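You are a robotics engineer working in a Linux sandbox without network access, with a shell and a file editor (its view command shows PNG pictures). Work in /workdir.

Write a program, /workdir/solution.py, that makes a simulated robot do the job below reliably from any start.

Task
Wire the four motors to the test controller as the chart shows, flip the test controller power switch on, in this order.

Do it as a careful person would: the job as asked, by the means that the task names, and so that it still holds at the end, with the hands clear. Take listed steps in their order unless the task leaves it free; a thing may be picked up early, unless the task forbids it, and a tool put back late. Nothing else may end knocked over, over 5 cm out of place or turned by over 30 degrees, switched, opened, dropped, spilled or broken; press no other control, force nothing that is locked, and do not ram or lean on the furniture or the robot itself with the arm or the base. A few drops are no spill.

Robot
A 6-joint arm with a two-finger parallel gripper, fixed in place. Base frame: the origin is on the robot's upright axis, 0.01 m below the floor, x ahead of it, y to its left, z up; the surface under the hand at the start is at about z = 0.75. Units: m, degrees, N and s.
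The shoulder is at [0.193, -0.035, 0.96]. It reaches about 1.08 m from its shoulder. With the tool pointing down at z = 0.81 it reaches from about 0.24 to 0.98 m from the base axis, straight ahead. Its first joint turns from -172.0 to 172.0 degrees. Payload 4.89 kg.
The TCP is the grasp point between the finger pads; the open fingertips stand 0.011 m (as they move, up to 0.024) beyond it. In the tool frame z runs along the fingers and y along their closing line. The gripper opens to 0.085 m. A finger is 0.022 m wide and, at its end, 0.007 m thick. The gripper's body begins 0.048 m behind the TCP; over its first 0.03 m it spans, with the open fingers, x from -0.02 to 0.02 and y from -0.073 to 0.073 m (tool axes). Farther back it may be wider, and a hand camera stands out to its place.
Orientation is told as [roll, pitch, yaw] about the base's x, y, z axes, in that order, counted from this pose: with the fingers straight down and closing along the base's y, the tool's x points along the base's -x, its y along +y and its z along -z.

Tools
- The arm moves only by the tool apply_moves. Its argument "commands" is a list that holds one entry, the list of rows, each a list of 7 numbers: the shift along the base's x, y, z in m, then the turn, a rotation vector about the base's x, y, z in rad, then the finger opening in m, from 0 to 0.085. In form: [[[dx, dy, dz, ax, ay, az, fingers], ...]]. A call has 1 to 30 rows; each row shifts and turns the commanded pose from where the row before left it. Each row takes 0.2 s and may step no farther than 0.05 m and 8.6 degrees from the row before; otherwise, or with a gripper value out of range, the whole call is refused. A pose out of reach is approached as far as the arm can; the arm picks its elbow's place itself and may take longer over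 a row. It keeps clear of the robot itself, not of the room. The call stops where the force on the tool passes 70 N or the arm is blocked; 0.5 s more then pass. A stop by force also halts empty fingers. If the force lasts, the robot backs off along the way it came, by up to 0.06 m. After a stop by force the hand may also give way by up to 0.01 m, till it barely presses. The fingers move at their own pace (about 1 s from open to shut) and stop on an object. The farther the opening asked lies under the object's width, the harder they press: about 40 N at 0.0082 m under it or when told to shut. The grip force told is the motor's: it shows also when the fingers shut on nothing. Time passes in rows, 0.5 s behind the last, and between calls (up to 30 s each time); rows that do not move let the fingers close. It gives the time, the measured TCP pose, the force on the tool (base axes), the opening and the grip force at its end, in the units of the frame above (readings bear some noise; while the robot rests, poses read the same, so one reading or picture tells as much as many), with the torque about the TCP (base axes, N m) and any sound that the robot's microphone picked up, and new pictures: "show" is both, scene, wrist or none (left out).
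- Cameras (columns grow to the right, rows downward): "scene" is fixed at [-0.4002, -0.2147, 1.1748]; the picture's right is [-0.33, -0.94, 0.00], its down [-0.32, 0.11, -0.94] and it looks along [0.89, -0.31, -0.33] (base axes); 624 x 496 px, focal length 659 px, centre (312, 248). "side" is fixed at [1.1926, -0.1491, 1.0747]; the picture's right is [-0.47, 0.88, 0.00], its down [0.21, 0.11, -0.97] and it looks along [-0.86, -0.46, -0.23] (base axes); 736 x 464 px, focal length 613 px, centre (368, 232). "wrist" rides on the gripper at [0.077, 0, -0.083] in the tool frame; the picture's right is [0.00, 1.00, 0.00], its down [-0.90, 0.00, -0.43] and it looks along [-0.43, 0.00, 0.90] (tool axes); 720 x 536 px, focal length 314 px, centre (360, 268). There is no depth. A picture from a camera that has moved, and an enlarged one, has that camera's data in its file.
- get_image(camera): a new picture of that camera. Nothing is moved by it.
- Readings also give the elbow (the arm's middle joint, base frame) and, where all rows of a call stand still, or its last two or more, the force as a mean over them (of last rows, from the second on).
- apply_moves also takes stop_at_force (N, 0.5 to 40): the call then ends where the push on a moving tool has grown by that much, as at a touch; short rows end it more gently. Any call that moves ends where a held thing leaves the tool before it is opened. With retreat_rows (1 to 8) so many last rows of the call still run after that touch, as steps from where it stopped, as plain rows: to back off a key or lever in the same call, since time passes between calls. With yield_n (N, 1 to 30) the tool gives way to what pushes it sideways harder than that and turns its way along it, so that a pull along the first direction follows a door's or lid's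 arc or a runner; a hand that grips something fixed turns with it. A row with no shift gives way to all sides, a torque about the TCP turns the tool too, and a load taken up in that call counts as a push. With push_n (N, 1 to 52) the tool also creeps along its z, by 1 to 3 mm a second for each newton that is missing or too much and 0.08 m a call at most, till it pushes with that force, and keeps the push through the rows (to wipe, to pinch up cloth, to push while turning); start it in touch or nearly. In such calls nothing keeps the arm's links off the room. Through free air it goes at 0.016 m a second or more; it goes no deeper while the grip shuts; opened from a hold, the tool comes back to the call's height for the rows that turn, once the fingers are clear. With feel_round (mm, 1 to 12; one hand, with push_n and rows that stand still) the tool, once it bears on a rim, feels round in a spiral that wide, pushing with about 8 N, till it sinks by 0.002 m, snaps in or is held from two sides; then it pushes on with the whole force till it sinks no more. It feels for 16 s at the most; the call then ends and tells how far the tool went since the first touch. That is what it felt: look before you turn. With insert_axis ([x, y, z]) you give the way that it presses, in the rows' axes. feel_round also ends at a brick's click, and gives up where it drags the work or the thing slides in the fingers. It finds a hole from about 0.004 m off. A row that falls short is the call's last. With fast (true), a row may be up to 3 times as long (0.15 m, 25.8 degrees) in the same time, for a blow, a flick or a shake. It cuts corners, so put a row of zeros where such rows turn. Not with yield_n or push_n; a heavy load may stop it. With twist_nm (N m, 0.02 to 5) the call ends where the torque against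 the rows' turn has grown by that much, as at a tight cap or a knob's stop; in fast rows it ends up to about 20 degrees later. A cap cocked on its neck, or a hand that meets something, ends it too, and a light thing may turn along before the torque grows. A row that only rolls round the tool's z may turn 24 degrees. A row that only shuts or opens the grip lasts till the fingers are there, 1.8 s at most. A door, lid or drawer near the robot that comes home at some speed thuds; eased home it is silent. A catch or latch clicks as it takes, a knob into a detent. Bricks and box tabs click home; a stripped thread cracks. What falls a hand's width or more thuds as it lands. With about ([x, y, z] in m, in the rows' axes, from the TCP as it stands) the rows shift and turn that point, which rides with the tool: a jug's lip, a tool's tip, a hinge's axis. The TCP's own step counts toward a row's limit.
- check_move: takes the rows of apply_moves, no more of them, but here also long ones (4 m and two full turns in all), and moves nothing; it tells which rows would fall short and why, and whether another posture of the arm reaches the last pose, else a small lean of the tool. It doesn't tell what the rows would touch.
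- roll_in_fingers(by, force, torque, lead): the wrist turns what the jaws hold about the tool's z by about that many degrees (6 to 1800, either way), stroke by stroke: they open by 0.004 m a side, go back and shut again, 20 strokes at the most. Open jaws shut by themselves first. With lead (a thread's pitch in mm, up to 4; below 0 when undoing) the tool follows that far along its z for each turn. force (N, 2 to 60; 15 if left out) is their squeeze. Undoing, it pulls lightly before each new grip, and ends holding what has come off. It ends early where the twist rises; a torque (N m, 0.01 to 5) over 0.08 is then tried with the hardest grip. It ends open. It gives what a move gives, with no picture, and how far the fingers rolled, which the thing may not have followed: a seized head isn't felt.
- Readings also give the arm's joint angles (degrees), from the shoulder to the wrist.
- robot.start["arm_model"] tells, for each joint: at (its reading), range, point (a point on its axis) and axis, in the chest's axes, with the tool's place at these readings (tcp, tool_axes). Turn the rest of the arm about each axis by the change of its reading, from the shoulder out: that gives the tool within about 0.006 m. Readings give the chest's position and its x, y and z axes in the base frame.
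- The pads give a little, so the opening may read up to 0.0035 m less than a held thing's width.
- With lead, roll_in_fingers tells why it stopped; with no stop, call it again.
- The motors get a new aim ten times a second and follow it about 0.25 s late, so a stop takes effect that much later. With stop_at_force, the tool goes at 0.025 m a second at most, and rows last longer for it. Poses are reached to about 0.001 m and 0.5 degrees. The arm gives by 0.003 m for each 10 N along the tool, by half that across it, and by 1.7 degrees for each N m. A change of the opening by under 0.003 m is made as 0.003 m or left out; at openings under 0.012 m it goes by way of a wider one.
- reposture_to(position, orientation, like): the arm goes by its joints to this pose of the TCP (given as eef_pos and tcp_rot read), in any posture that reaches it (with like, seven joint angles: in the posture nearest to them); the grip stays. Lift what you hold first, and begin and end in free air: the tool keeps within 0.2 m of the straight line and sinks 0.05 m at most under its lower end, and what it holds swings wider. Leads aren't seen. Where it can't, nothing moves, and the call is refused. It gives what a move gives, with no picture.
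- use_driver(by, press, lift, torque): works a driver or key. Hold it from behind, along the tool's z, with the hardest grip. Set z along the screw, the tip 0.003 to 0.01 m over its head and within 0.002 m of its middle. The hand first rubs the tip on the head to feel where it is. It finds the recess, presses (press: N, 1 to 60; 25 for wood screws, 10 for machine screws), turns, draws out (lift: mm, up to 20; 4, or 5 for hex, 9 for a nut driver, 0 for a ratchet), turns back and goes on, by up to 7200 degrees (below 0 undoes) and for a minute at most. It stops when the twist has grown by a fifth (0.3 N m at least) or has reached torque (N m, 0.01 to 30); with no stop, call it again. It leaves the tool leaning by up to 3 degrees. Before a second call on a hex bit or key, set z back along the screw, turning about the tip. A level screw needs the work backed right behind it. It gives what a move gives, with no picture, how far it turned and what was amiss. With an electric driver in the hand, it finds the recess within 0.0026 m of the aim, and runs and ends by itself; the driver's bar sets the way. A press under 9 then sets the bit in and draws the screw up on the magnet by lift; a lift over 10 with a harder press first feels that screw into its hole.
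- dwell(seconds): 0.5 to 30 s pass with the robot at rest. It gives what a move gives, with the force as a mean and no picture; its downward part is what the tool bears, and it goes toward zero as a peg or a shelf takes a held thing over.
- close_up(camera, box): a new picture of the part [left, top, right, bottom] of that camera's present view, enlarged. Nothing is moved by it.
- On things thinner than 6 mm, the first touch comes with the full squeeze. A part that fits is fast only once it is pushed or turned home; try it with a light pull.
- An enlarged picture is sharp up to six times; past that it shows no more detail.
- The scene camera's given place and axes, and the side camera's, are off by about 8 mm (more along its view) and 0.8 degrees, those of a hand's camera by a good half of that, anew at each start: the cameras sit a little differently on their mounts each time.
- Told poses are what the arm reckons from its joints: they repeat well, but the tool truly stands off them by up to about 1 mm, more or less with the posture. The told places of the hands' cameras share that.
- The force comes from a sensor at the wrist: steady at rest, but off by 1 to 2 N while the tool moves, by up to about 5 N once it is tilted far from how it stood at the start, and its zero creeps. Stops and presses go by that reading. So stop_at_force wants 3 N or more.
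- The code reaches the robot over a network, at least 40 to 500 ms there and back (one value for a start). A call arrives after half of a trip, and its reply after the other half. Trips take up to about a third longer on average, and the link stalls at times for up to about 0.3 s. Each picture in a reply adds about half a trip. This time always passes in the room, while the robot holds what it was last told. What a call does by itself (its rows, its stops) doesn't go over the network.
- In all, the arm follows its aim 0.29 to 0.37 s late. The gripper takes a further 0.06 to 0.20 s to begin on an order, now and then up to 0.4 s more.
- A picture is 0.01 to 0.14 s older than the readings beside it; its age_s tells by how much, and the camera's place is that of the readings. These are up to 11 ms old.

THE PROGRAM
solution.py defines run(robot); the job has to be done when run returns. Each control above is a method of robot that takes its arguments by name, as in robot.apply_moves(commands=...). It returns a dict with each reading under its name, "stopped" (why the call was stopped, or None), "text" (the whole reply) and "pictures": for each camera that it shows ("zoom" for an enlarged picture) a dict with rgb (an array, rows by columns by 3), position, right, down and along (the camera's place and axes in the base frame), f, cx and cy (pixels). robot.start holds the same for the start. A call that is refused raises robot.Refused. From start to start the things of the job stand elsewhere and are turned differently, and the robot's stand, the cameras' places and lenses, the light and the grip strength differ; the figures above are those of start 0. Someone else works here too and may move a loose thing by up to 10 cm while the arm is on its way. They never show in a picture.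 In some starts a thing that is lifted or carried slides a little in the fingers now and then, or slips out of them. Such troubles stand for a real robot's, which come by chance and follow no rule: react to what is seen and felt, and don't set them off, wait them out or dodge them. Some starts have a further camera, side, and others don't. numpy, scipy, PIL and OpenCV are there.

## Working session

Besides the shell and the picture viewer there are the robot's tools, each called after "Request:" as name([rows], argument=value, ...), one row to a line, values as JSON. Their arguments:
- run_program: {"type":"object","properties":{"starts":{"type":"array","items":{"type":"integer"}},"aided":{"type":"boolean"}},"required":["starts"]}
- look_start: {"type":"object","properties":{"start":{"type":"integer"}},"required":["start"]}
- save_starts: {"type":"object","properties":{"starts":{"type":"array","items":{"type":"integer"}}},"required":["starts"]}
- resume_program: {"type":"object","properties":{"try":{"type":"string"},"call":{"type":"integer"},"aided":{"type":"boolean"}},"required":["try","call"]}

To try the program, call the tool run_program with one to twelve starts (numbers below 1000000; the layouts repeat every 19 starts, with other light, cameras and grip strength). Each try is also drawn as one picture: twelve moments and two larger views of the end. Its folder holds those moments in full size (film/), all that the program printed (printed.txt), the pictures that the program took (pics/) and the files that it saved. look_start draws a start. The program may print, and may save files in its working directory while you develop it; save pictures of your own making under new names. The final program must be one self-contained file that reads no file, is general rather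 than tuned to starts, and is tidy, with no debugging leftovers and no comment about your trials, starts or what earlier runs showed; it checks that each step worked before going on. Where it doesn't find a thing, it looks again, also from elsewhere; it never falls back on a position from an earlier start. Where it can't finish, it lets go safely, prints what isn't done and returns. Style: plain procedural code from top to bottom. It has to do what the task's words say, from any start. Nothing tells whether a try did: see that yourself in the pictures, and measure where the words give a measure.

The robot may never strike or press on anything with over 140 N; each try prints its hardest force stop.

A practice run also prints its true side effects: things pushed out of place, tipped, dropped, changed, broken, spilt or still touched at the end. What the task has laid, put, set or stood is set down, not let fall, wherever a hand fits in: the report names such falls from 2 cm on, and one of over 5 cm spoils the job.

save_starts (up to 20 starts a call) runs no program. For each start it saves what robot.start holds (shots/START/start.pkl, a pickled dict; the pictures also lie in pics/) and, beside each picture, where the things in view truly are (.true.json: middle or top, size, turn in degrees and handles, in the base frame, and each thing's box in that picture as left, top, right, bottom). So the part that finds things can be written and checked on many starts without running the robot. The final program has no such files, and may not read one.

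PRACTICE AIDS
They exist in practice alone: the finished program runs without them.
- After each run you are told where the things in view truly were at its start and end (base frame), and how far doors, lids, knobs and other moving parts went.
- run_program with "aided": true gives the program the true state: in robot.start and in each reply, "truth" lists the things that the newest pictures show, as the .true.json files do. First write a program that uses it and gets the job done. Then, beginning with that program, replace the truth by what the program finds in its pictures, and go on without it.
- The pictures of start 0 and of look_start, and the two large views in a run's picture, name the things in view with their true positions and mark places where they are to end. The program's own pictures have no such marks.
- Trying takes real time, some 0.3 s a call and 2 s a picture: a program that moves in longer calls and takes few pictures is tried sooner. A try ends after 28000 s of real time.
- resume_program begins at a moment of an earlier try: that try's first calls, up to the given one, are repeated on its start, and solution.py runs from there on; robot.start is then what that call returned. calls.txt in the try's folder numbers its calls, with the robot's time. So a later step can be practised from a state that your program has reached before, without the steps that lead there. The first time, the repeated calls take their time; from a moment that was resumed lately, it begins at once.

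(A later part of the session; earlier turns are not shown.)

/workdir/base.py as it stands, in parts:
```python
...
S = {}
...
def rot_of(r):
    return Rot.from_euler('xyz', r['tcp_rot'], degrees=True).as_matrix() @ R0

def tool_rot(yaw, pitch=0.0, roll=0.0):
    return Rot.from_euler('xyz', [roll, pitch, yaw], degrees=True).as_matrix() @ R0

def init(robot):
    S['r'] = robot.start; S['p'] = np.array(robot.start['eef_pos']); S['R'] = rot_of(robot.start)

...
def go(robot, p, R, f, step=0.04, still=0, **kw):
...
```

View /workdir/tmp/a.png

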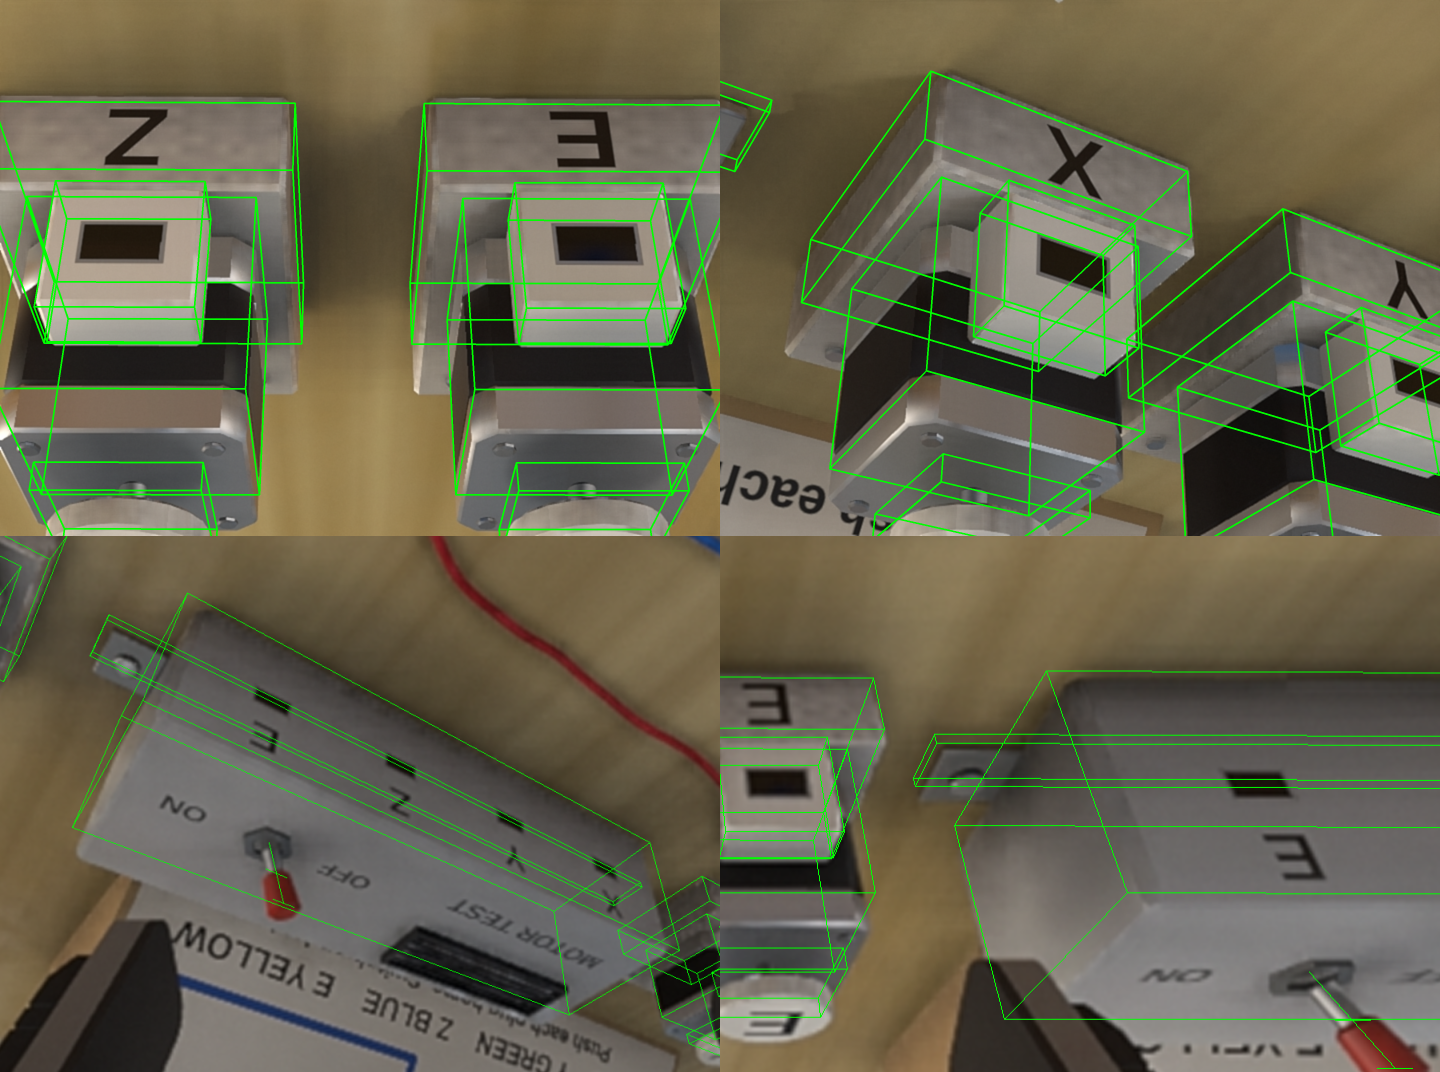

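```bash
cd /workdir && head -16 runs/004_start0/calls.txt | tr '\n' ';'; cat base.py > solution.py; cat >> solution.py <<'EOF'
def show(tag): pass
def run(robot):
    init(robot)
    o = np.array([0.4369, -0.6835, 0.7841]); a = np.radians(4.335)
    u = np.array([np.cos(a), np.sin(a), 0]); n = np.array([-u[1], u[0], 0]); up = np.array([0, 0, 1.0]); F = np.array([u, n, up])
    mouth = o - u * 0.2703
    tip = np.array([-0.0245, 0, 0.0178])
    def where(r): return np.round(F @ (r['eef_pos'] + rot_of(r) @ tip - mouth) * 1000, 1)
    for du, dz, pitch in [(0, 0, 0), (0, 1.5, 0), (0, 2.5, 0), (0, 3.5, 0), (0, -1.5, 0), (0, -2.5, 0), (0, -3.5, 0), (1.5, 0, 0), (2.5, 0, 0), (3.5, 0, 0), (-1.5, 0, 0), (-2.5, 0, 0), (0, 0, 6), (0, 0, -6), (0, 0, 0)]:
        R = tool_rot(-90 + 4.335, pitch)
        h = mouth + u * du / 1000 + up * dz / 1000 - R @ tip
        go(robot, h + n * 0.008, R, 0)
        r0 = go(robot, h + n * 0.002, R, 0, still=2)
        r = go(robot, h - n * 0.007, R, 0, step=0.0015, still=2)
        print((du, dz, pitch), where(r0), where(r), np.round(F @ (np.array(r['mean force']) - r0['mean force']), 1), r.get('heard'))
        go(robot, h + n * 0.008, R, 0, step=0.003)
    r = go(robot, h - n * 0.025, R, 0, step=0.002, stop_at_force=35)
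    print(where(r), {k: v for k, v in r.items() if k != 'truth'})
    r = go(robot, S['p'], R, 0, still=2)
    print(where(r), r['force'])
    r = go(robot, S['p'], R, 0.03, still=2)
    print(where(r), r['force'])
    r = go(robot, S['p'] + up * 0.05, R, 0.03, still=2)
    print(where(r), r['force'])
EOF
```

```text
1 3.3 s apply_moves;2 6.2 s apply_moves;3 7.6 s apply_moves;4 9.4 s apply_moves;5 9.7 s close_up;6 11.7 s apply_moves;7 12.2 s close_up;8 14.0 s apply_moves;9 16.8 s apply_moves;10 18.2 s apply_moves;11 19.7 s apply_moves;12 20.1 s close_up;13 21.7 s apply_moves;14 23.2 s apply_moves;15 24.7 s apply_moves;16 25.0 s close_up;
```

Request:
resume_program(try="004_start0", call=12)

```text
start 0: the program ran to its end; ended at 146 s after 64 calls; force stops 0; side effects: none; picture: runs/008_start0/film.png
truly, at the start (base frame, m): red lead middle [0.364, -0.605, 0.753]; red plug middle [0.586, -0.631, 0.757], turned -97.0 degrees; red plug middle [0.143, -0.566, 0.757], turned 86.0 degrees; green lead middle [0.499, -0.447, 0.754]; green plug middle [0.722, -0.421, 0.757], turned -84.0 degrees; green plug middle [0.277, -0.485, 0.757], turned 102.0 degrees; blue lead middle [0.479, -0.564, 0.753]; blue plug middle [0.701, -0.525, 0.757], turned -80.0 degrees; blue plug middle [0.265, -0.63, 0.757], turned 116.0 degrees; yellow lead middle [0.353, -0.458, 0.753]; yellow plug middle [0.573, -0.465, 0.757], turned -78.0 degrees; yellow plug middle [0.131, -0.442, 0.757], turned 92.0 degrees; test controller power switch middle [0.387, -0.722, 0.832], turned to -22.0 degrees (shut -22.0, open 22.0)
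truly, at the end (base frame, m): red lead middle [0.364, -0.605, 0.753]; red plug middle [0.586, -0.631, 0.757], turned -97.0 degrees; red plug middle [0.143, -0.566, 0.757], turned 86.0 degrees; green lead middle [0.499, -0.447, 0.754]; green plug middle [0.722, -0.421, 0.757], turned -84.0 degrees; green plug middle [0.277, -0.485, 0.757], turned 102.0 degrees; blue lead middle [0.313, -0.561, 0.754]; blue plug middle [0.53, -0.54, 0.757], turned -91.0 degrees; blue plug middle [0.153, -0.682, 0.757], turned 158.0 degrees; yellow lead middle [0.353, -0.458, 0.753]; yellow plug middle [0.573, -0.465, 0.757], turned -78.0 degrees; yellow plug middle [0.131, -0.442, 0.757], turned 92.0 degrees; test controller power switch middle [0.387, -0.722, 0.832], turned to -22.0 degrees (shut -22.0, open 22.0)
truly, parts that move: test controller power switch turns from -22 (shut) to 22 (open) degrees: -22 at the start, -22 to -22 on the way, -22 at the end
(0, 0, 0) [ 0.5  1.8 -0.2] [ 0.3 -3.2  0.4] [-0.  13.6  4.7] None
(0, 1.5, 0) [0.1 1.1 1.5] [ 0.4 -3.1  0.3] [-0.5 12.9  0.9] None
(0, 2.5, 0) [0.6 1.3 2.7] [0.4 0.5 2.5] [-0.8 24.5  6.1] None
(0, 3.5, 0) [0.2 1.2 3.5] [0.3 0.4 3.6] [-0.8 24.6  6. ] None
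(0, -1.5, 0) [ 1.   0.8 -1.6] [ 0.7 -3.5 -0.2] [-0.7 15.2  6.9] None
(0, -2.5, 0) [ 1.2  1.  -2.2] [ 1.   0.2 -2.4] [-0.6 24.7  5.5] None
(0, -3.5, 0) [ 1.6  0.8 -3.4] [ 1.3  0.4 -3.6] [ 0.1 27.3  5.7] None
(1.5, 0, 0) [2.8 1.1 0.1] [ 3.   0.4 -0.2] [-0.6 27.5  6.2] None
(2.5, 0, 0) [3.9 0.6 0.1] [ 4.   0.5 -0.1] [-0.5 27.7  6.3] None
(3.5, 0, 0) [5.7 0.9 0.3] [ 5.3  0.4 -0.1] [ 0.  27.8  6.3] None
(-1.5, 0, 0) [ 0.4  0.7 -0. ] [ 0.5 -3.7 -0. ] [ 0.2 15.1  3.4] None
(-2.5, 0, 0) [-0.4  0.3  0.1] [ 0.2 -3.9 -0.1] [ 0.5 14.7  3.3] None
(0, 0, 6) [ 1.8  0.2 -0.2] [ 0.7 -3.4 -0.8] [-3.5 17.4  1.2] None
(0, 0, -6) [ 2.5  0.6 -0.1] [ 2.3  0.4 -0.1] [-2.5 29.1  5.3] None
(0, 0, 0) [ 2.6  0.5 -0.4] [ 2.7  0.1 -0.5] [-2.3 28.9  6.5] None
[ 2.2  0.3 -1. ] {'stopped': "stopped in row 11: the force on the tool changed by as much as was asked; the commanded pose now lies on the row's line, as far along as the tool got", 'text': "time: 140.7\neef_pos: [0.1676, -0.6792, 0.8012]\ntcp_rot: [0.1, 0.6, -85.5]\nforce: [0.5, 3.7, 0.7]\nft_torque: [0.0, 0.02, 0.03]\nopening: 0.018\ngrip_force: 39.6\njoint angles: [-92.2, 39.5, 0.0, 89.0, 127.9, 90.0, -6.7]\nelbow: [0.0569, -0.2699, 1.288]\njoints allow a turn about the tool's z of: [180.0, -160.0]\nchest position: [-0.0001, 0.0001, 0.9599]\nchest axes: [[1.0, 0.0, 0.0], [0.0, 1.0, -0.0001], [0.0, 0.0001, 1.0]]\nstopped in row 11: the force on the tool changed by as much as was asked; the commanded pose now lies on the row's line, as far along as the tool got", 'time': 140.7, 'eef_pos': [0.1676, -0.6792, 0.8012], 'tcp_rot': [0.1, 0.6, -85.5], 'force': [0.5, 3.7, 0.7], 'ft_torque': [0.0, 0.02, 0.03], 'opening': 0.018, 'grip_force': 39.6, 'joint angles': [-92.2, 39.5, 0.0, 89.0, 127.9, 90.0, -6.7], 'elbow': [0.0569, -0.2699, 1.288], "joints allow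 a turn about the tool's z of": [180.0, -160.0], 'chest position': [-0.0001, 0.0001, 0.9599], 'chest axes': [[1.0, 0.0, 0.0], [0.0, 1.0, -0.0001], [0.0, 0.0001, 1.0]], 'stopped in row 11': "the force on the tool changed by as much as was asked; the commanded pose now lies on the row's line, as far along as the tool got", 'pictures': {}}
[ 2.5  0.3 -0.7] [0.5, 2.8, -1.1]
[ 2.8 -1.4 -0. ] [0.2, 0.1, -0.3]
[ 2.8 -1.  50.1] [0.2, -0.1, -0.3]
```

```bash
cd /workdir && python3 - <<'EOF'
import re,numpy as np
out=[]
def ik(x,y,z):
    r=np.hypot(x-.06,y);j1=np.degrees(np.arctan2(y,x-.06)-np.arcsin(.1333/r))
    a=np.sqrt(r*r-.1333**2)-.0997;h=z+.242-.96;D=np.hypot(a,h)
    return round(90-np.degrees(np.arctan2(h,a)+np.arccos(min(1,(.425**2+D*D-.3922**2)/(2*.425*D)))),1),round(j1,1),round(D,3)
print(ik(-0.0306,-0.632,0.8858),ik(-0.1883,-0.7526,1.005))
for l in open('runs/007_start10/printed.txt').read().split('\n')[1:6]:
    z=float(l.split()[0])
    for y,x in re.findall(r'(-0\.\d\d):(-?[\d.]+)\(',l): out.append(ik(float(x),float(y),z))
print([(float(a),float(b)) for a,b,c in sorted(out)])
EOF
cat > main.py <<'EOF'
"""Wire four motors to the test controller as the chart shows, then switch the controller on.

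Work is done in a bench frame that is measured anew at every run: its origin lies on the bench under the middle
of the row of sockets, x runs along the row, y out of the sockets and z up.  A pose is [x, y, z, yaw, pitch, roll].
A hand pose is that of the shut fingertips, with x pointing away from the wrist camera and z up the fingers.
A plug pose is that of the middle of its body, with x towards its tip.
"""
from itertools import combinations, product
from types import SimpleNamespace

import cv2
import numpy as np
from scipy import ndimage, sparse
from scipy.optimize import least_squares
from scipy.sparse.csgraph import dijkstra
from scipy.spatial import ConvexHull, cKDTree
from scipy.spatial.transform import Rotation

# The equipment.
COLOURS = ("red", "green", "blue", "yellow")
SOCKET_X = np.array([-0.270, -0.190, -0.081, -0.027, 0.027, 0.081, 0.190, 0.270])
SOCKET_Z = 0.034
SOCKETS = np.array([[x, 0.0, SOCKET_Z] for x in SOCKET_X])
MOTORS = (0, 1, 6, 7)
SWITCH_PIVOT = np.array([-0.060, -0.035, 0.064])
BODY_HALF = np.array([0.014, 0.009, 0.007])
TIP_END, TIP_LENGTH, TAIL_END = 0.023, 0.009, -0.021
LEAD_LENGTH = 0.40
ROUGH_BENCH_Z = 0.75

# The hand.
FINGERTIP = 0.024
CAMERA_PLACE = np.array([-0.077, 0.0, 0.083 + FINGERTIP])
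CAMERA_AXIS = np.array([0.43, 0.0, -0.903])
WIDE, AROUND_PLUG, AROUND_LEAD, SHUT = 0.085, 0.028, 0.015, 0.0
FACING = -90.0
LEAN = -6.0
GRIP_SETBACK = 0.002
GRIP_Z, CARRY_Z, HOVER_Z, TRAVEL_Z = 0.005, 0.036, 0.05, 0.115
OVERVIEW = np.array([0.0, 0.16, 0.335, FACING, 0.0, 0.0])

# The map of the bench in front of the sockets.
CELL = 0.002
MAP_X, MAP_Y = np.meshgrid(np.arange(-0.55, 0.55, CELL), np.arange(-0.08, 0.38, CELL))
MAP = np.stack([MAP_X, MAP_Y, np.full_like(MAP_X, 0.002)], axis=-1)
LINK = 0.01


# ---------------------------------------------------------------- geometry

def wrap(angle):
    return (angle + 180.0) % 360.0 - 180.0


def bearing(vector):
    return np.degrees(np.arctan2(vector[1], vector[0]))


def make_pose(place, yaw, pitch=0.0, roll=0.0):
    return np.array([*place, yaw, pitch, roll], float)


def shifted(pose, x=0.0, y=0.0, z=0.0):
    return pose + np.array([x, y, z, 0.0, 0.0, 0.0])


def at_height(pose, z):
    return shifted(pose, z=z - pose[2])


def axes_of(pose):
    return Rotation.from_euler("ZYX", pose[3:], degrees=True).as_matrix()


def out_of(pose, points):
    """Points given in the pose's own frame, told in the frame around it."""
    return np.asarray(points) @ axes_of(pose).T + pose[:3]


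def into(pose, points):
    return (np.asarray(points) - pose[:3]) @ axes_of(pose)


def lattice(xs, ys, zs):
    return np.array(list(product(xs, ys, zs)), float)


def body_corners():
    signs = lattice((1, -1), (1, -1), (1, -1))
    return np.concatenate([signs * (BODY_HALF - 0.0013 * cut) for cut in 1 - np.eye(3)])


def tip_corners():
    return np.concatenate([lattice((BODY_HALF[0], TIP_END - 0.0008), (0.006, -0.006), (0.003, -0.003)),
                           lattice((TIP_END,), (0.0052, -0.0052), (0.0022, -0.0022))])


def seated_pose(socket):
    return make_pose(SOCKETS[socket] + [0.0, BODY_HALF[0], 0.0], FACING)


# ---------------------------------------------------------------- moving the arm

def hand_pose(job):
    roll, pitch, yaw = job.reply["tcp_rot"]
    joints = job.reply["joint angles"]
    wound = joints[0] - joints[-1]
    tcp = make_pose(job.reply["eef_pos"], wound + wrap(yaw - wound), pitch, roll)
    return make_pose(into(job.frame, out_of(tcp, [0, 0, -FINGERTIP])), tcp[3] - job.frame[3], pitch, roll)


def in_reach(job, pose):
    """Whether the arm gets there with some room left in the elbow, in the wrist and beside its own mast."""
    wrist = out_of(job.frame, out_of(pose, [0, 0, FINGERTIP + 0.242])) - [0.06, 0.0, 0.96]
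    radius = np.hypot(wrist[0], wrist[1])
    if radius < 0.27:
        return False
    swing = bearing(wrist) - np.degrees(np.arcsin(0.1333 / radius))
    outward = np.array([np.cos(np.radians(swing)), np.sin(np.radians(swing)), 0.0])
    up = axes_of(job.frame) @ axes_of(pose)[:, 2]
    tilt = np.arctan2(up @ outward, up[2])
    ahead, above = wrist @ outward - 0.0997 * np.cos(tilt), wrist[2] + 0.0997 * np.sin(tilt)
    span = np.hypot(ahead, above)
    if not 0.2 < span < 0.805:
        return False
    shoulder = 90 - np.degrees(np.arctan2(above, ahead) + np.arccos((span ** 2 + 0.0268) / (0.85 * span)))
    mast = np.interp(shoulder, [5, 15, 27, 35, 42, 46], [-104, -106.5, -107, -110.5, -115, -125])
    return swing > mast and abs(swing - pose[3] - job.frame[3]) < 168


def rows_through(job, poses, opening, step, turn):
    path = [job.aim]
    for pose in poses:
        change = pose - path[-1]
        count = int(np.ceil(max(np.linalg.norm(change[:3]) / step, np.abs(change[3:]).sum() / turn, 1)))
        path.extend(np.linspace(path[-1], pose, count + 1)[1:])
    places = np.round([out_of(job.frame, out_of(pose, [0, 0, FINGERTIP])) for pose in path], 4)
    turned = Rotation.from_matrix([axes_of(job.frame) @ axes_of(pose) for pose in path])
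    turns = (turned[1:] * turned[:-1].inv()).as_rotvec()
    return np.column_stack([np.diff(places, axis=0), turns, np.full(len(turns), opening)]).tolist()


def move(job, poses, opening=None, step=0.04, guard=None, pressing=False):
    """Go through the poses; False where the move ended early.  The aim is kept in step with the arm's own."""
    job.opening = job.opening if opening is None else opening
    rows = rows_through(job, poses, job.opening, step, 8.0)
    options = {"stop_at_force": guard} if guard else {}
    for first in range(0, len(rows), 30):
        job.reply = job.robot.apply_moves(commands=[rows[first:first + 30]], **options)
        if job.reply["stopped"] or "out of reach" in job.reply["text"]:
            job.aim = hand_pose(job)
            return False
    miss = hand_pose(job) - poses[-1]
    if pressing or np.linalg.norm(job.reply["force"]) > 4.0:
        miss *= 0.0
    elif np.linalg.norm(miss[:3]) < 0.002:
        miss *= 0.35
    job.aim = poses[-1] + miss
    return True


def set_fingers(job, opening):
    job.opening = opening
    job.reply = job.robot.apply_moves(commands=[[[0.0] * 6 + [opening]] * 2])
    return job.reply["opening"]


def find_route(job, before, goal, after=()):
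    """A way from the last of the poses `before` to the goal: straight, or round a corner where reach ends."""
    start = before[-1]
    corners = [np.array([goal[0], *start[1:]]), np.array([start[0], goal[1], *start[2:]]),
               np.array([start[0], *goal[1:]]), np.array([goal[0], start[1], *goal[2:]])]
    for via in [[]] + [[corner] for corner in corners]:
        route = [*before, *via, goal, *after]
        rows = rows_through(job, route, job.opening, 1.0, 90.0)
        rows = [row for row in rows if np.abs(row[:6]).max() > 1e-6] or rows
        if "fall short" not in job.robot.check_move(commands=[rows])["text"]:
            return [pose for pose, last in zip(route, [job.aim] + route) if not np.allclose(pose, last)] or [goal]
    return None


def travel(job, goal, opening):
    """Take the empty hand up, across above everything, and down to the goal."""
    if job.aim[2] < TRAVEL_Z - 0.005 and not move(job, [at_height(job.aim, TRAVEL_Z)], step=0.025):
        return False
    route = find_route(job, [job.aim], at_height(goal, max(goal[2], TRAVEL_Z)), [goal])
    if route is None:
        return False
    if goal[2] < TRAVEL_Z and len(route) > 1:
        return move(job, route[:-1], opening) and move(job, [goal, goal], step=0.02)
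    return move(job, route + [goal], opening)


def viewpoint(target, distance, yaw, pitch):
    pose = make_pose(target, yaw, pitch)
    return make_pose(out_of(pose, -CAMERA_PLACE - distance * CAMERA_AXIS), yaw, pitch)


# ---------------------------------------------------------------- pictures

def as_view(picture, frame, mount):
    """A picture with its camera told in the given frame, corrected for how the camera sits on its mount."""
    told = Rotation.from_matrix(np.column_stack([picture[key] for key in ("right", "down", "along")]))
    return SimpleNamespace(rgb=picture["rgb"], f=picture["f"], centre=np.array([picture["cx"], picture["cy"]]) - 0.5,
                           place=into(frame, picture["position"] + told.apply(mount[:3])), picture=picture,
                           axes=axes_of(frame).T @ (told * Rotation.from_rotvec(mount[3:])).as_matrix())


def project(view, points):
    local = (np.asarray(points) - view.place) @ view.axes
    return view.centre + view.f * local[..., :2] / np.maximum(local[..., 2:], 1e-3)


def on_plane(view, pixels, level, axis=2):
    flat = (np.asarray(pixels, float) - view.centre) / view.f
    rays = np.concatenate([flat, np.ones_like(flat[..., :1])], axis=-1) @ view.axes.T
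    return view.place + rays * (level - view.place[axis]) / rays[..., axis:axis + 1]


def pixels_per_metre(view, points):
    return view.f / ((np.asarray(points) - view.place) @ view.axes[:, 2])


def sample(image, pixels, order=0):
    return ndimage.map_coordinates(image, [pixels[..., 1], pixels[..., 0]], order=order)


def disc(radius):
    size = 2 * max(int(round(radius)), 1) + 1
    return cv2.getStructuringElement(cv2.MORPH_ELLIPSE, (size, size))


def snapshot(job, box=None):
    if box is None:
        picture = job.robot.get_image(camera="wrist")["pictures"]["wrist"]
    else:
        picture = job.robot.close_up(camera="wrist", box=[int(round(edge)) for edge in box])["pictures"]["zoom"]
    return as_view(picture, job.frame, job.mount)


def close_view(job, target, width):
    """An enlarged picture that spans about `width` metres at the target."""
    lens = job.robot.start["pictures"]["wrist"]
    size = np.array(lens["rgb"].shape[1::-1])
    right = np.array([0.0, 1.0, 0.0])
    axes = np.column_stack([right, np.cross(CAMERA_AXIS, right), CAMERA_AXIS])
    local = (into(hand_pose(job), target) - CAMERA_PLACE) @ axes - job.mount[:3]
    half = size / 2 * np.clip(width * lens["f"] / local[2] / size[0], 1 / 6, 0.9)
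    middle = np.clip([lens["cx"], lens["cy"]] + lens["f"] * local[:2] / local[2], half, size - half)
    return snapshot(job, [*(middle - half), *(middle + half)])


def wide_view(job):
    """All that the wrist camera sees above the open fingers, put together from two enlarged halves."""
    height, width = job.robot.start["pictures"]["wrist"]["rgb"].shape[:2]
    left = snapshot(job, [0, 0, 0.555 * width, 0.597 * height])
    right = snapshot(job, [0.445 * width, 0, width, 0.597 * height])
    seam, offset = int(left.centre[0]), int(round(left.centre[0] - right.centre[0]))
    left.rgb = np.hstack([left.rgb[:, :seam], right.rgb[:, seam - offset:]])
    return left


def chroma(rgb):
    """The logarithms of red over green and of green over blue, which hardly change with shade."""
    light = np.log(cv2.GaussianBlur(rgb.astype(np.float32), (0, 0), 0.8) + 8.0)
    return light[..., 0] - light[..., 1], light[..., 1] - light[..., 2]


def colour_masks(rgb, wood):
    warm, sallow = chroma(rgb)
    masks = {"red": (warm > max(wood[0] + 0.3, 0.58)) & (sallow < warm),
             "green": (warm < -0.27) & (sallow > 0.05),
             "blue": (sallow < -0.28) & (warm < 0.0),
             "yellow": (sallow > max(wood[1] + 0.36, 0.7)) & (warm > -0.15) & (warm < 0.5),
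             "white": (np.abs(warm + sallow) < max(0.45 * sum(wood), 0.22)) & (np.abs(warm) < 0.2)}
    return {name: mask.astype(np.uint8) for name, mask in masks.items()}


# ---------------------------------------------------------------- finding the equipment

def guess_work_areas(robot):
    """Poses in the base frame that lie on the leads and face the equipment, the likeliest first."""
    ticks = np.arange(-1.1, 1.1, 0.004)
    ground = np.stack([*np.meshgrid(ticks, ticks), np.full((len(ticks),) * 2, ROUGH_BENCH_Z)], axis=-1)
    strands, aims = [], []
    for name, picture in robot.start["pictures"].items():
        if name == "wrist":
            continue
        view = as_view(picture, np.zeros(6), np.zeros(6))
        aims.append(on_plane(view, view.centre + [0, 0.12 * view.f], ROUGH_BENCH_Z))
        masks, pixels = colour_masks(view.rgb, (0.4, 0.5)), project(view, ground)
        for colour in ("red", "green", "blue"):
            seen = sample(masks[colour], pixels)
            count, labels = cv2.connectedComponents(cv2.dilate(seen, disc(5)))
            for label in range(1, count):
                points = ground[(labels == label) & (seen > 0)]
                if len(points) > 40:
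                    spread, directions = np.linalg.eigh(np.cov(points[:, :2].T))
                    if 0.08 ** 2 < spread[1] < 0.22 ** 2 and spread[0] < 0.035 ** 2:
                        strands.append(((points.min(0) + points.max(0)) / 2, directions[:, 1]))
    guesses = []
    if strands:
        middle = np.median([place for place, _ in strands], axis=0)
        across = np.linalg.eigh(sum(np.outer(along, along) for _, along in strands))[1][:, 0]
        guesses.append(make_pose(middle, bearing(across * np.sign(across @ middle[:2]))))
        guesses += [make_pose(out_of(guesses[0], [x, y, 0]), guesses[0][3])
                    for x, y in ((0.08, 0), (0, 0.15), (0, -0.15), (-0.08, 0))]
    guesses += [make_pose(aim, bearing(aim) + turn) for turn in (0, -30, 30) for aim in aims]
    return guesses + [make_pose(out_of(make_pose([0, 0, ROUGH_BENCH_Z], yaw), [0.65, 0, 0]), yaw)
                      for yaw in range(-90, 91, 30)]


def dark_mouths(view, level):
    """Pixel centres of the solid dark patches that are about as large as a socket's mouth at that height."""
    grey = view.rgb.astype(np.float32).mean(axis=2)
    around = cv2.morphologyEx(cv2.GaussianBlur(grey, (0, 0), 0.8), cv2.MORPH_CLOSE, disc(0.035 * view.f))
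    labels, _ = ndimage.label(grey < 0.6 * around)
    found = []
    for label, (rows, columns) in enumerate(ndimage.find_objects(labels), 1):
        if min(rows.start, columns.start, grey.shape[0] - rows.stop, grey.shape[1] - columns.stop) < 3:
            continue
        window = np.s_[rows.start - 3:rows.stop + 3, columns.start - 3:columns.stop + 3]
        core = labels[window] == label
        if not 8 <= core.sum() <= 0.01 * view.f ** 2:
            continue
        patch = ndimage.binary_dilation(core, np.ones((3, 3)))
        light = 0.85 * np.median(grey[window][ndimage.binary_dilation(patch) & ~patch])
        dark = np.percentile(grey[window][core], 30)
        if dark >= 0.65 * light:
            continue
        weights = (np.clip((light - grey[window]) / (light - dark), 0, 1) * patch).ravel()
        pixels = np.mgrid[window][::-1].reshape(2, -1)
        centre = pixels @ weights / weights.sum()
        sides = np.sqrt(12 * np.linalg.eigvalsh(np.cov(pixels, aweights=weights, ddof=0)) + 1e-6)
        scale = pixels_per_metre(view, on_plane(view, centre, level))
        if weights.sum() > 0.72 * sides.prod() and 0.006 < sides[1] / scale < 0.02:
            found.append(centre)
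    return np.array(found).reshape(-1, 2)


def find_socket_row(view):
    """The bench frame at which most dark patches of the view fall on sockets, or None."""
    level = ROUGH_BENCH_Z + SOCKET_Z
    points = on_plane(view, dark_mouths(view, level), level)
    best, best_score = None, 4.5
    for first, second in product(points, repeat=2):
        if np.cross(second - first, view.place - first)[2] <= 0:
            continue
        for left, right in combinations(SOCKET_X, 2):
            along = (second - first) / (right - left)
            scale = np.linalg.norm(along)
            if right - left > 0.15 and 0.88 < scale < 1.12:
                expected = first + np.outer(SOCKET_X - left, along)
                misses = np.linalg.norm(expected[:, None] - points, axis=2).min(axis=1)
                score = np.maximum(1 - (misses / 0.005) ** 2, 0).sum()
                if score > best_score:
                    middle = view.place + (first - left * along - view.place) / scale
                    best, best_score = make_pose(middle - [0, 0, SOCKET_Z], bearing(along)), score
    return best


def set_frame(job, frame):
    job.aim = make_pose(into(frame, out_of(job.frame, job.aim[:3])), job.aim[3] + job.frame[3] - frame[3], *job.aim[4:])
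    job.frame = frame


def calibrate(job):
    """Look at the sockets from several sides, and fit the bench frame together with the camera's mounting."""
    shots = []
    for x, turn, pitch, distance in ((0.0, 0, -30, 0.28), (-0.1, 35, -15, 0.30), (-0.13, 0, 0, 0.25),
                                     (0.0, 0, -8, 0.23), (0.13, 0, 0, 0.25), (0.1, -35, -15, 0.30)):
        if travel(job, viewpoint([x, 0, SOCKET_Z], distance, FACING + turn, pitch), WIDE):
            view = snapshot(job)
            mouths = dark_mouths(view, SOCKET_Z)
            if len(mouths):
                shots.append((view.picture, cKDTree(mouths)))
    if len(shots) < 4:
        return False

    def expected(values):
        frame = make_pose(values[:3], np.degrees(values[3]))
        return np.array([project(as_view(picture, frame, values[4:]), SOCKETS) for picture, _ in shots])

    values = np.array([*job.frame[:3], np.radians(job.frame[3]), *job.mount])
    for tolerance in (16.0, 8.0, 4.0, 2.0):
        guess = expected(values)
        seen = np.array([tree.data[tree.query(pixels)[1]] for pixels, (_, tree) in zip(guess, shots)])
        matched = np.linalg.norm(seen - guess, axis=2) < tolerance
        values = least_squares(lambda v: np.append((expected(v) - seen)[matched], v[4:] * 25), values,
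                               loss="soft_l1", f_scale=tolerance / 8, x_scale=1e-3).x
    close = np.linalg.norm(expected(values) - seen, axis=2) < 1.2
    if close.sum() < 4 * len(shots) or not close.any(axis=0).all():
        return False
    job.mount = values[4:]
    set_frame(job, make_pose(values[:3], np.degrees(values[3])))
    return True


def find_equipment(job):
    for area in guess_work_areas(job.robot):
        set_frame(job, np.zeros(6))
        for distance, pitch in ((0.45, -22), (0.42, -10)):
            if travel(job, viewpoint(out_of(area, [0.2, 0, 0]), distance, area[3], pitch), WIDE):
                frame = find_socket_row(wide_view(job))
                if frame is not None:
                    set_frame(job, frame)
                    if calibrate(job):
                        return
                break
    raise RuntimeError("the controller and the motors were not found")


def measure_wood(job):
    if not travel(job, OVERVIEW, WIDE):
        raise RuntimeError("the bench can't be looked over")
    view = snapshot(job)
    pixels = project(view, lattice(np.linspace(-0.3, 0.3, 60), np.linspace(0.04, 0.24, 20), [0.0]))
    job.wood = tuple(float(np.median(sample(ratio, pixels))) for ratio in chroma(view.rgb))


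def chart_colours(view, wood):
    """The colours of the eight line ends on the chart, in the order of the sockets, or None."""
    masks, lines = colour_masks(view.rgb, wood), {}
    for colour in COLOURS:
        rows, columns = np.nonzero(masks[colour])
        points = on_plane(view, np.column_stack([columns, rows]), 0.09)[:, :2]
        behind = (np.abs(points[:, 0]) < 0.42) & (points[:, 1] < -0.075) & (points[:, 1] > -0.42)
        if behind.sum() < 50:
            return None
        labels = cv2.connectedComponents(cv2.dilate(masks[colour], disc(0.015 * view.f)))[1][rows, columns][behind]
        lines[colour] = points[behind][labels == np.bincount(labels).argmax()]
    corners = cv2.boxPoints(cv2.minAreaRect(np.concatenate(list(lines.values())).astype(np.float32) * 1000))
    along = max(corners[1] - corners[0], corners[2] - corners[1], key=np.linalg.norm)
    along = along / np.linalg.norm(along) * np.sign(along[0])
    ends = []
    for colour, points in lines.items():
        across, up = points @ along, points @ [along[1], -along[0]]
        left = across < (across.min() + across.max()) / 2
        for leg in (left, ~left):
            if leg.sum() < 10:
                return None
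            ends.append((np.median(across[leg & (up > up[leg].max() - 0.02)]), colour))
    order = [colour for _, colour in sorted(ends)]
    distinct = np.diff(sorted(place for place, _ in ends)).min() > 0.012
    return order if distinct and set(order[2:6]) == set(COLOURS) else None


def read_chart(job):
    """Read the wiring from one place after another, until two readings agree."""
    readings = []
    for x, y, pitch in ((0.05, 0.04, -25), (-0.05, 0.04, -25), (0, -0.02, -15), (0.15, 0.04, -30), (-0.12, 0.0, -25),
                        (0, 0.1, -35)):
        if travel(job, make_pose([x, y, 0.31], FACING, pitch), WIDE):
            order = chart_colours(wide_view(job), job.wood)
            if order and order in readings:
                return order
            readings.append(order)
    raise RuntimeError("the wiring chart could not be read")


# ---------------------------------------------------------------- finding plugs and leads

def outside(view, pose, corners, pixels):
    """How many pixels each of the pixels lies outside the outline of a convex part."""
    sides = ConvexHull(project(view, out_of(pose, corners))).equations
    return (pixels @ sides[:, :2].T + sides[:, 2]).max(axis=1)


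def solid_parts(masks, colour, radius):
    """The colour's mask, closed over the places where other leads cross it."""
    others = np.max([masks[other] for other in COLOURS if other != colour], axis=0)
    closed = cv2.morphologyEx(masks[colour], cv2.MORPH_CLOSE, disc(radius))
    return masks[colour] | (closed & cv2.dilate(others, disc(max(radius / 4, 2))))


def body_outline(view, masks, colour, near, within):
    """The outline pixels of the plug body that shows nearest to a place, or None."""
    scale = pixels_per_metre(view, near)
    solid = cv2.morphologyEx(solid_parts(masks, colour, 0.004 * scale), cv2.MORPH_CLOSE, disc(0.0006 * scale))
    thick = cv2.distanceTransform(solid, cv2.DIST_L2, 5) > 0.0048 * scale
    if not thick.any():
        return None
    labels, pixels = ndimage.label(thick)[0], np.argwhere(thick)
    distances = np.linalg.norm(pixels[:, ::-1] - project(view, near), axis=1)
    if distances.min() > within * scale:
        return None
    away = cv2.distanceTransform((labels != labels[tuple(pixels[distances.argmin()])]).astype(np.uint8), cv2.DIST_L2, 5)
    contours = cv2.findContours(solid & (away < 0.0066 * scale), cv2.RETR_EXTERNAL, cv2.CHAIN_APPROX_NONE)[0]
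    outline = max(contours, key=len)[:, 0].astype(float)
    return outline[::max(len(outline) // 150, 1)]


def fit_pose(misfit, start, prior, slack, tolerance):
    """The pose with the least misfit in pixels, held near the prior; values without slack stay as they are."""
    free = np.asarray(slack) > 0
    slack = np.asarray(slack, float)[free]

    def pose_at(values):
        pose = prior.copy()
        pose[free] += values * slack
        return pose

    def residuals(values):
        errors = misfit(pose_at(values)) / tolerance
        return np.append(np.sign(errors) * np.sqrt(np.log1p(errors ** 2)), values)

    result = least_squares(residuals, (start - prior)[free] / slack, method="lm", max_nfev=300)
    return pose_at(result.x), result.cost


def fit_body(view, outline, prior, slack):
    """The plug pose whose body fills the outline, and the share of the outline that agrees with it."""
    corners = body_corners()
    scale = pixels_per_metre(view, prior[:3])

    def misfit(pose):
        return outside(view, pose, corners, outline) + 0.5

    pose = prior.copy()
    middle = on_plane(view, (outline.min(axis=0) + outline.max(axis=0)) / 2, prior[2])
    pose[:2] = np.where(np.asarray(slack[:2]) > 0, middle[:2], prior[:2])
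    for tolerance in (0.0015, 0.0004):
        pose, _ = fit_pose(misfit, pose, prior, slack, max(tolerance * scale, 0.8))
    return pose, float(np.mean(np.abs(misfit(pose)) < max(0.0007 * scale, 1.2)))


def share(view, mask, pose, points):
    return float(sample(mask, project(view, out_of(pose, points))).mean())


def body_share(view, mask, pose):
    return share(view, mask, pose, lattice(np.linspace(-0.011, 0.011, 8), (-0.005, 0, 0.005), (0.004,)))


def is_covered(view, masks, colour, pose):
    """Whether another lead shows across the plug."""
    points = lattice(np.linspace(-0.012, 0.021, 23), np.linspace(-0.005, 0.005, 7), (0.003,))
    return sum(share(view, masks[other], pose, points) for other in COLOURS if other != colour) > 0.03


def lying_plug(view, masks, colour, near):
    """The pose of a plug that lies about there, with a score for how well body, white tip and tail show."""
    outline = body_outline(view, masks, colour, near, 0.01)
    if outline is None:
        return None, 0.0
    tip = lattice((0.017, 0.019, 0.021), (-0.004, 0, 0.004), (0.003,))
    tail = lattice((-0.018, -0.021, -0.024, -0.027), (-0.001, 0.001), (0.0,))
    best, best_score = None, 0.0
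    for yaw in (0, 45, 90, 135):
        pose, agreement = fit_body(view, outline, make_pose(near, yaw), [0.05, 0.05, 0, 180, 0, 0])
        for turned in (pose, make_pose(pose[:3], pose[3] + 180)):
            score = (2 * agreement + 0.5 * share(view, masks["white"], turned, tip)
                     + 0.5 * share(view, masks[colour], turned, tail))
            if score > best_score:
                best, best_score = turned, score
    return best, best_score


def loose_plugs(view, masks, colour, region, seated):
    """The poses of the colour's plugs that lie in the given region of the map."""
    pixels = project(view, MAP)
    solid = solid_parts(masks, colour, 0.004 * pixels_per_metre(view, [view.place[0], 0.15, 0]))
    depth = sample(cv2.distanceTransform(solid, cv2.DIST_L2, 5), pixels, 1) / pixels_per_metre(view, MAP) * region
    for socket in seated:
        shadow = on_plane(view, project(view, seated_pose(socket)[:3]), MAP[0, 0, 2])
        depth[np.linalg.norm(MAP - shadow, axis=2) < 0.017] = 0
    found = []
    while depth.max() > 0.0055 and len(found) < 5:
        cell = np.unravel_index(depth.argmax(), depth.shape)
        depth[np.linalg.norm(MAP - MAP[cell], axis=2) < 0.02] = 0
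        found.append(lying_plug(view, masks, colour, on_plane(view, pixels[cell], BODY_HALF[2])))
    plugs = []
    for pose, score in sorted(found, key=lambda item: -item[1]):
        if score > 1.3 and all(np.linalg.norm(pose[:2] - other[:2]) > 0.015 for other in plugs):
            plugs.append(pose)
    return plugs[:2 - len(seated)]


def hanging_height(distance):
    """The height of a lead's middle so far along it from a plug that sits in a socket."""
    return np.interp(distance, [0.0, 0.03, 0.13, 0.18], [SOCKET_Z, 0.032, 0.007, 0.002])


def trace_lead(view, seen, region, ends):
    """Points along the lead, LINK apart, from its first end to its last; unknown ends are its farthest points."""
    index = np.full(region.shape, -1)
    index[region] = np.arange(region.sum())
    cells, points = np.argwhere(region), MAP[region]
    cost = 1 / (0.04 + cv2.GaussianBlur(seen.astype(np.float32), (0, 0), 1.0)[region])
    padded, links = np.pad(index, 1, constant_values=-1), []
    for step in ((0, 1), (1, 0), (1, 1), (1, -1)):
        other = padded[tuple((cells + 1 + step).T)]
        own = np.nonzero(other >= 0)[0]
        links.append((own, other[own], np.hypot(*step) * (cost[own] + cost[other[own]])))
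    starts, stops, lengths = (np.concatenate(part) for part in zip(*links))
    graph = sparse.csr_matrix((lengths, (starts, stops)), shape=(len(cells),) * 2)
    tails = [out_of(end, [TAIL_END, 0, 0]) for end in ends]
    nodes = [np.linalg.norm(points - on_plane(view, project(view, tail), points[0, 2]), axis=1).argmin()
             for tail in tails]
    while len(nodes) < 2:
        far = dijkstra(graph, directed=False, indices=nodes[0] if nodes else cost.argmin())
        nodes.append(np.where(np.isfinite(far) & (seen[region] > 0), far, -1).argmax())
    previous = dijkstra(graph, directed=False, indices=nodes[1], return_predecessors=True)[1]
    chain = [nodes[0]]
    while previous[chain[-1]] >= 0:
        chain.append(previous[chain[-1]])
    path = ndimage.gaussian_filter1d(points[chain], 2.0, axis=0, mode="nearest")
    run = np.append(0, np.cumsum(np.linalg.norm(np.diff(path, axis=0), axis=1)))
    heights = path[:, 2]
    for tail, distance in zip(tails, (run, run[-1] - run)):
        if tail[2] > SOCKET_Z / 2:
            heights = np.maximum(heights, hanging_height(distance))
    path = view.place + (path - view.place) * ((heights - view.place[2]) / (path[:, 2] - view.place[2]))[:, None]
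    marks = np.linspace(0, run[-1], max(int(round(run[-1] / LINK)), 1) + 1)
    return np.column_stack([np.interp(marks, run, path[:, axis]) for axis in range(3)])


def find_leads(job, view):
    """Each lead's loose plugs, its course and the bench that it covers.  Sockets seen empty are struck off."""
    masks, pixels = colour_masks(view.rgb, job.wood), project(view, MAP)
    knob = project(view, SWITCH_PIVOT + lattice((-0.02, 0.02), (-0.008, 0.008), (0.005, 0.032)))
    cv2.fillConvexPoly(masks["red"], cv2.convexHull(knob.astype(np.int32)), 0)
    for socket in sorted(job.seated):
        pose = seated_pose(socket)
        in_view = body_share(view, np.ones_like(masks["red"]), pose) == 1
        if in_view and body_share(view, masks[job.wiring[socket]], pose) < 0.35:
            job.seated.discard(socket)
    leads = {}
    for colour in COLOURS:
        seen = sample(masks[colour], pixels)
        if seen.sum() < 40:
            continue
        labels = cv2.connectedComponents(cv2.dilate(seen, disc(0.024 / CELL)))[1]
        region = labels == np.bincount(labels[seen > 0]).argmax()
        seated = [socket for socket in sorted(job.seated) if job.wiring[socket] == colour]
        plugs = loose_plugs(view, masks, colour, region, seated) if len(seated) < 2 else []
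        path = trace_lead(view, seen, region, [seated_pose(socket) for socket in seated] + plugs)
        leads[colour] = SimpleNamespace(colour=colour, seated=seated, plugs=plugs, path=path,
                                        covered=[is_covered(view, masks, colour, plug) for plug in plugs],
                                        points=MAP[region & (seen > 0)])
    return leads


# ---------------------------------------------------------------- room for the hand

def equipment_boxes():
    """Boxes that stand on the bench, as x, y, yaw, half length, half width and height."""
    boxes = [[0, -0.036, 0, 0.116, 0.036, 0.065], [0, -0.036, 0, 0.137, 0.011, 0.006],
             [*SWITCH_PIVOT[:2], 0, 0.022, 0.012, 0.098]]
    for x in SOCKET_X[list(MOTORS)]:
        boxes += [[x, -0.036, 0, 0.028, 0.036, 0.021], [x, -0.006, 0, 0.013, 0.006, 0.047],
                  [x, -0.032, 0, 0.022, 0.022, 0.062], [x, -0.032, 0, 0.015, 0.015, 0.079]]
    return boxes


def obstacles(leads, but_plug=None, but_lead=None):
    boxes = equipment_boxes()
    for lead in leads.values():
        for plug in lead.plugs + [seated_pose(socket) for socket in lead.seated]:
            if plug is not but_plug:
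                boxes.append([*plug[:2], plug[3], 0.022, BODY_HALF[1], plug[2] + BODY_HALF[1]])
        if lead is not but_lead:
            boxes += [[x, y, 0, 0.005, 0.005, z + 0.002] for x, y, z in lead.path if z > 0.01]
    return np.array(boxes)


def hand_points(opening):
    """Points on the underside of the fingers, their links, the palm and the camera."""
    inner, across = opening / 2, np.linspace(-1, 1, 5)
    parts = [lattice(0.011 * across, (inner, inner + 0.007), (0.0,)),
             lattice(0.009 * across, (inner + 0.014,), (0.005,)),
             lattice(0.0195 * across, (inner, inner + 0.016), (0.038,)),
             lattice(0.02 * across, (0.0, 0.02, 0.04), (0.072,)),
             lattice((-0.105, -0.085, -0.065, -0.04, 0.04), (0.0, 0.025), (0.092,))]
    for y, z in np.linspace([inner + 0.031, 0.044], [0.067, 0.09], 7):
        parts.append(lattice((-0.014, 0.0, 0.014), (y,), (z,)))
    points = np.concatenate(parts)
    return np.concatenate([points, points * [1, -1, 1]])


def clearance(boxes, pose, points):
    """The least gap between the boxes and the points of a hand at that pose; below zero where they meet."""
    boxes = boxes[np.linalg.norm(boxes[:, :2] - pose[:2], axis=1) < boxes[:, 3] + 0.16]
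    points = out_of(pose, points)
    x, y = points[:, :1] - boxes[:, 0], points[:, 1:2] - boxes[:, 1]
    cos, sin = np.cos(np.radians(boxes[:, 2])), np.sin(np.radians(boxes[:, 2]))
    beside = np.maximum(np.abs(x * cos + y * sin) - boxes[:, 3], np.abs(y * cos - x * sin) - boxes[:, 4])
    return float(np.maximum(beside, points[:, 2:] - boxes[:, 5]).min(initial=0.05))


def reachable_turn(job, pose):
    """The pose with the wrist wound so that it can be reached from above, or None."""
    nearest = FACING + wrap(pose[3] - FACING)
    for yaw in (nearest, nearest - 360 * np.sign(nearest - FACING)):
        turned = make_pose(pose[:3], yaw, *pose[4:])
        if in_reach(job, turned) and in_reach(job, at_height(turned, TRAVEL_Z)):
            return turned
    return None


def plug_grasp(job, plug):
    place = out_of(make_pose(plug[:3], plug[3]), [-GRIP_SETBACK, 0, 0])
    return reachable_turn(job, make_pose([*place[:2], max(GRIP_Z, plug[2] - 0.005)], plug[3], LEAN))


def setbacks(job, colour, place, radius):
    """How often work on this lead has failed near that place."""
    return sum(name == colour and np.linalg.norm(where[:2] - place[:2]) < radius for name, where in job.failures)


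# ---------------------------------------------------------------- drawing a plug into the open by its lead

def lead_grasps(job, leads, lead, path):
    """Places where the fingers fit round the lead, as cost, index along the path and hand pose, best first."""
    boxes, hand = obstacles(leads), hand_points(AROUND_LEAD)
    foreign = np.concatenate([other.points for other in leads.values() if other is not lead] + [np.ones((1, 3))])
    grasps = []
    for index in range(2, len(path) - 3):
        if path[index, 2] > 0.008:
            continue
        yaw = bearing(path[index - 1] - path[index + 1])
        near = np.abs(into(make_pose(path[index], yaw), foreign))
        crowding = max(0.004 - np.maximum(near[:, 0] - 0.011, near[:, 1] - 0.015).min(), 0.0)
        options = []
        for turn, roll in product((0, 180), (0, 10, -10)):
            pose = reachable_turn(job, make_pose([*path[index, :2], 0.001], yaw + turn, 0, roll))
            room = -1.0 if pose is None else clearance(boxes, pose, hand)
            if room > 0.003:
                options.append((0.01 * abs(roll) + abs(pose[3] - FACING) / 9000 - 5 * min(room, 0.008), pose))
        if options:
            cost, pose = min(options, key=lambda option: option[0])
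            cost += 0.5 * LINK * abs(index - 3) + 25 * crowding + 0.1 * setbacks(job, lead.colour, pose, 0.02)
            grasps.append((cost, index, pose))
    return sorted(grasps, key=lambda grasp: grasp[0])


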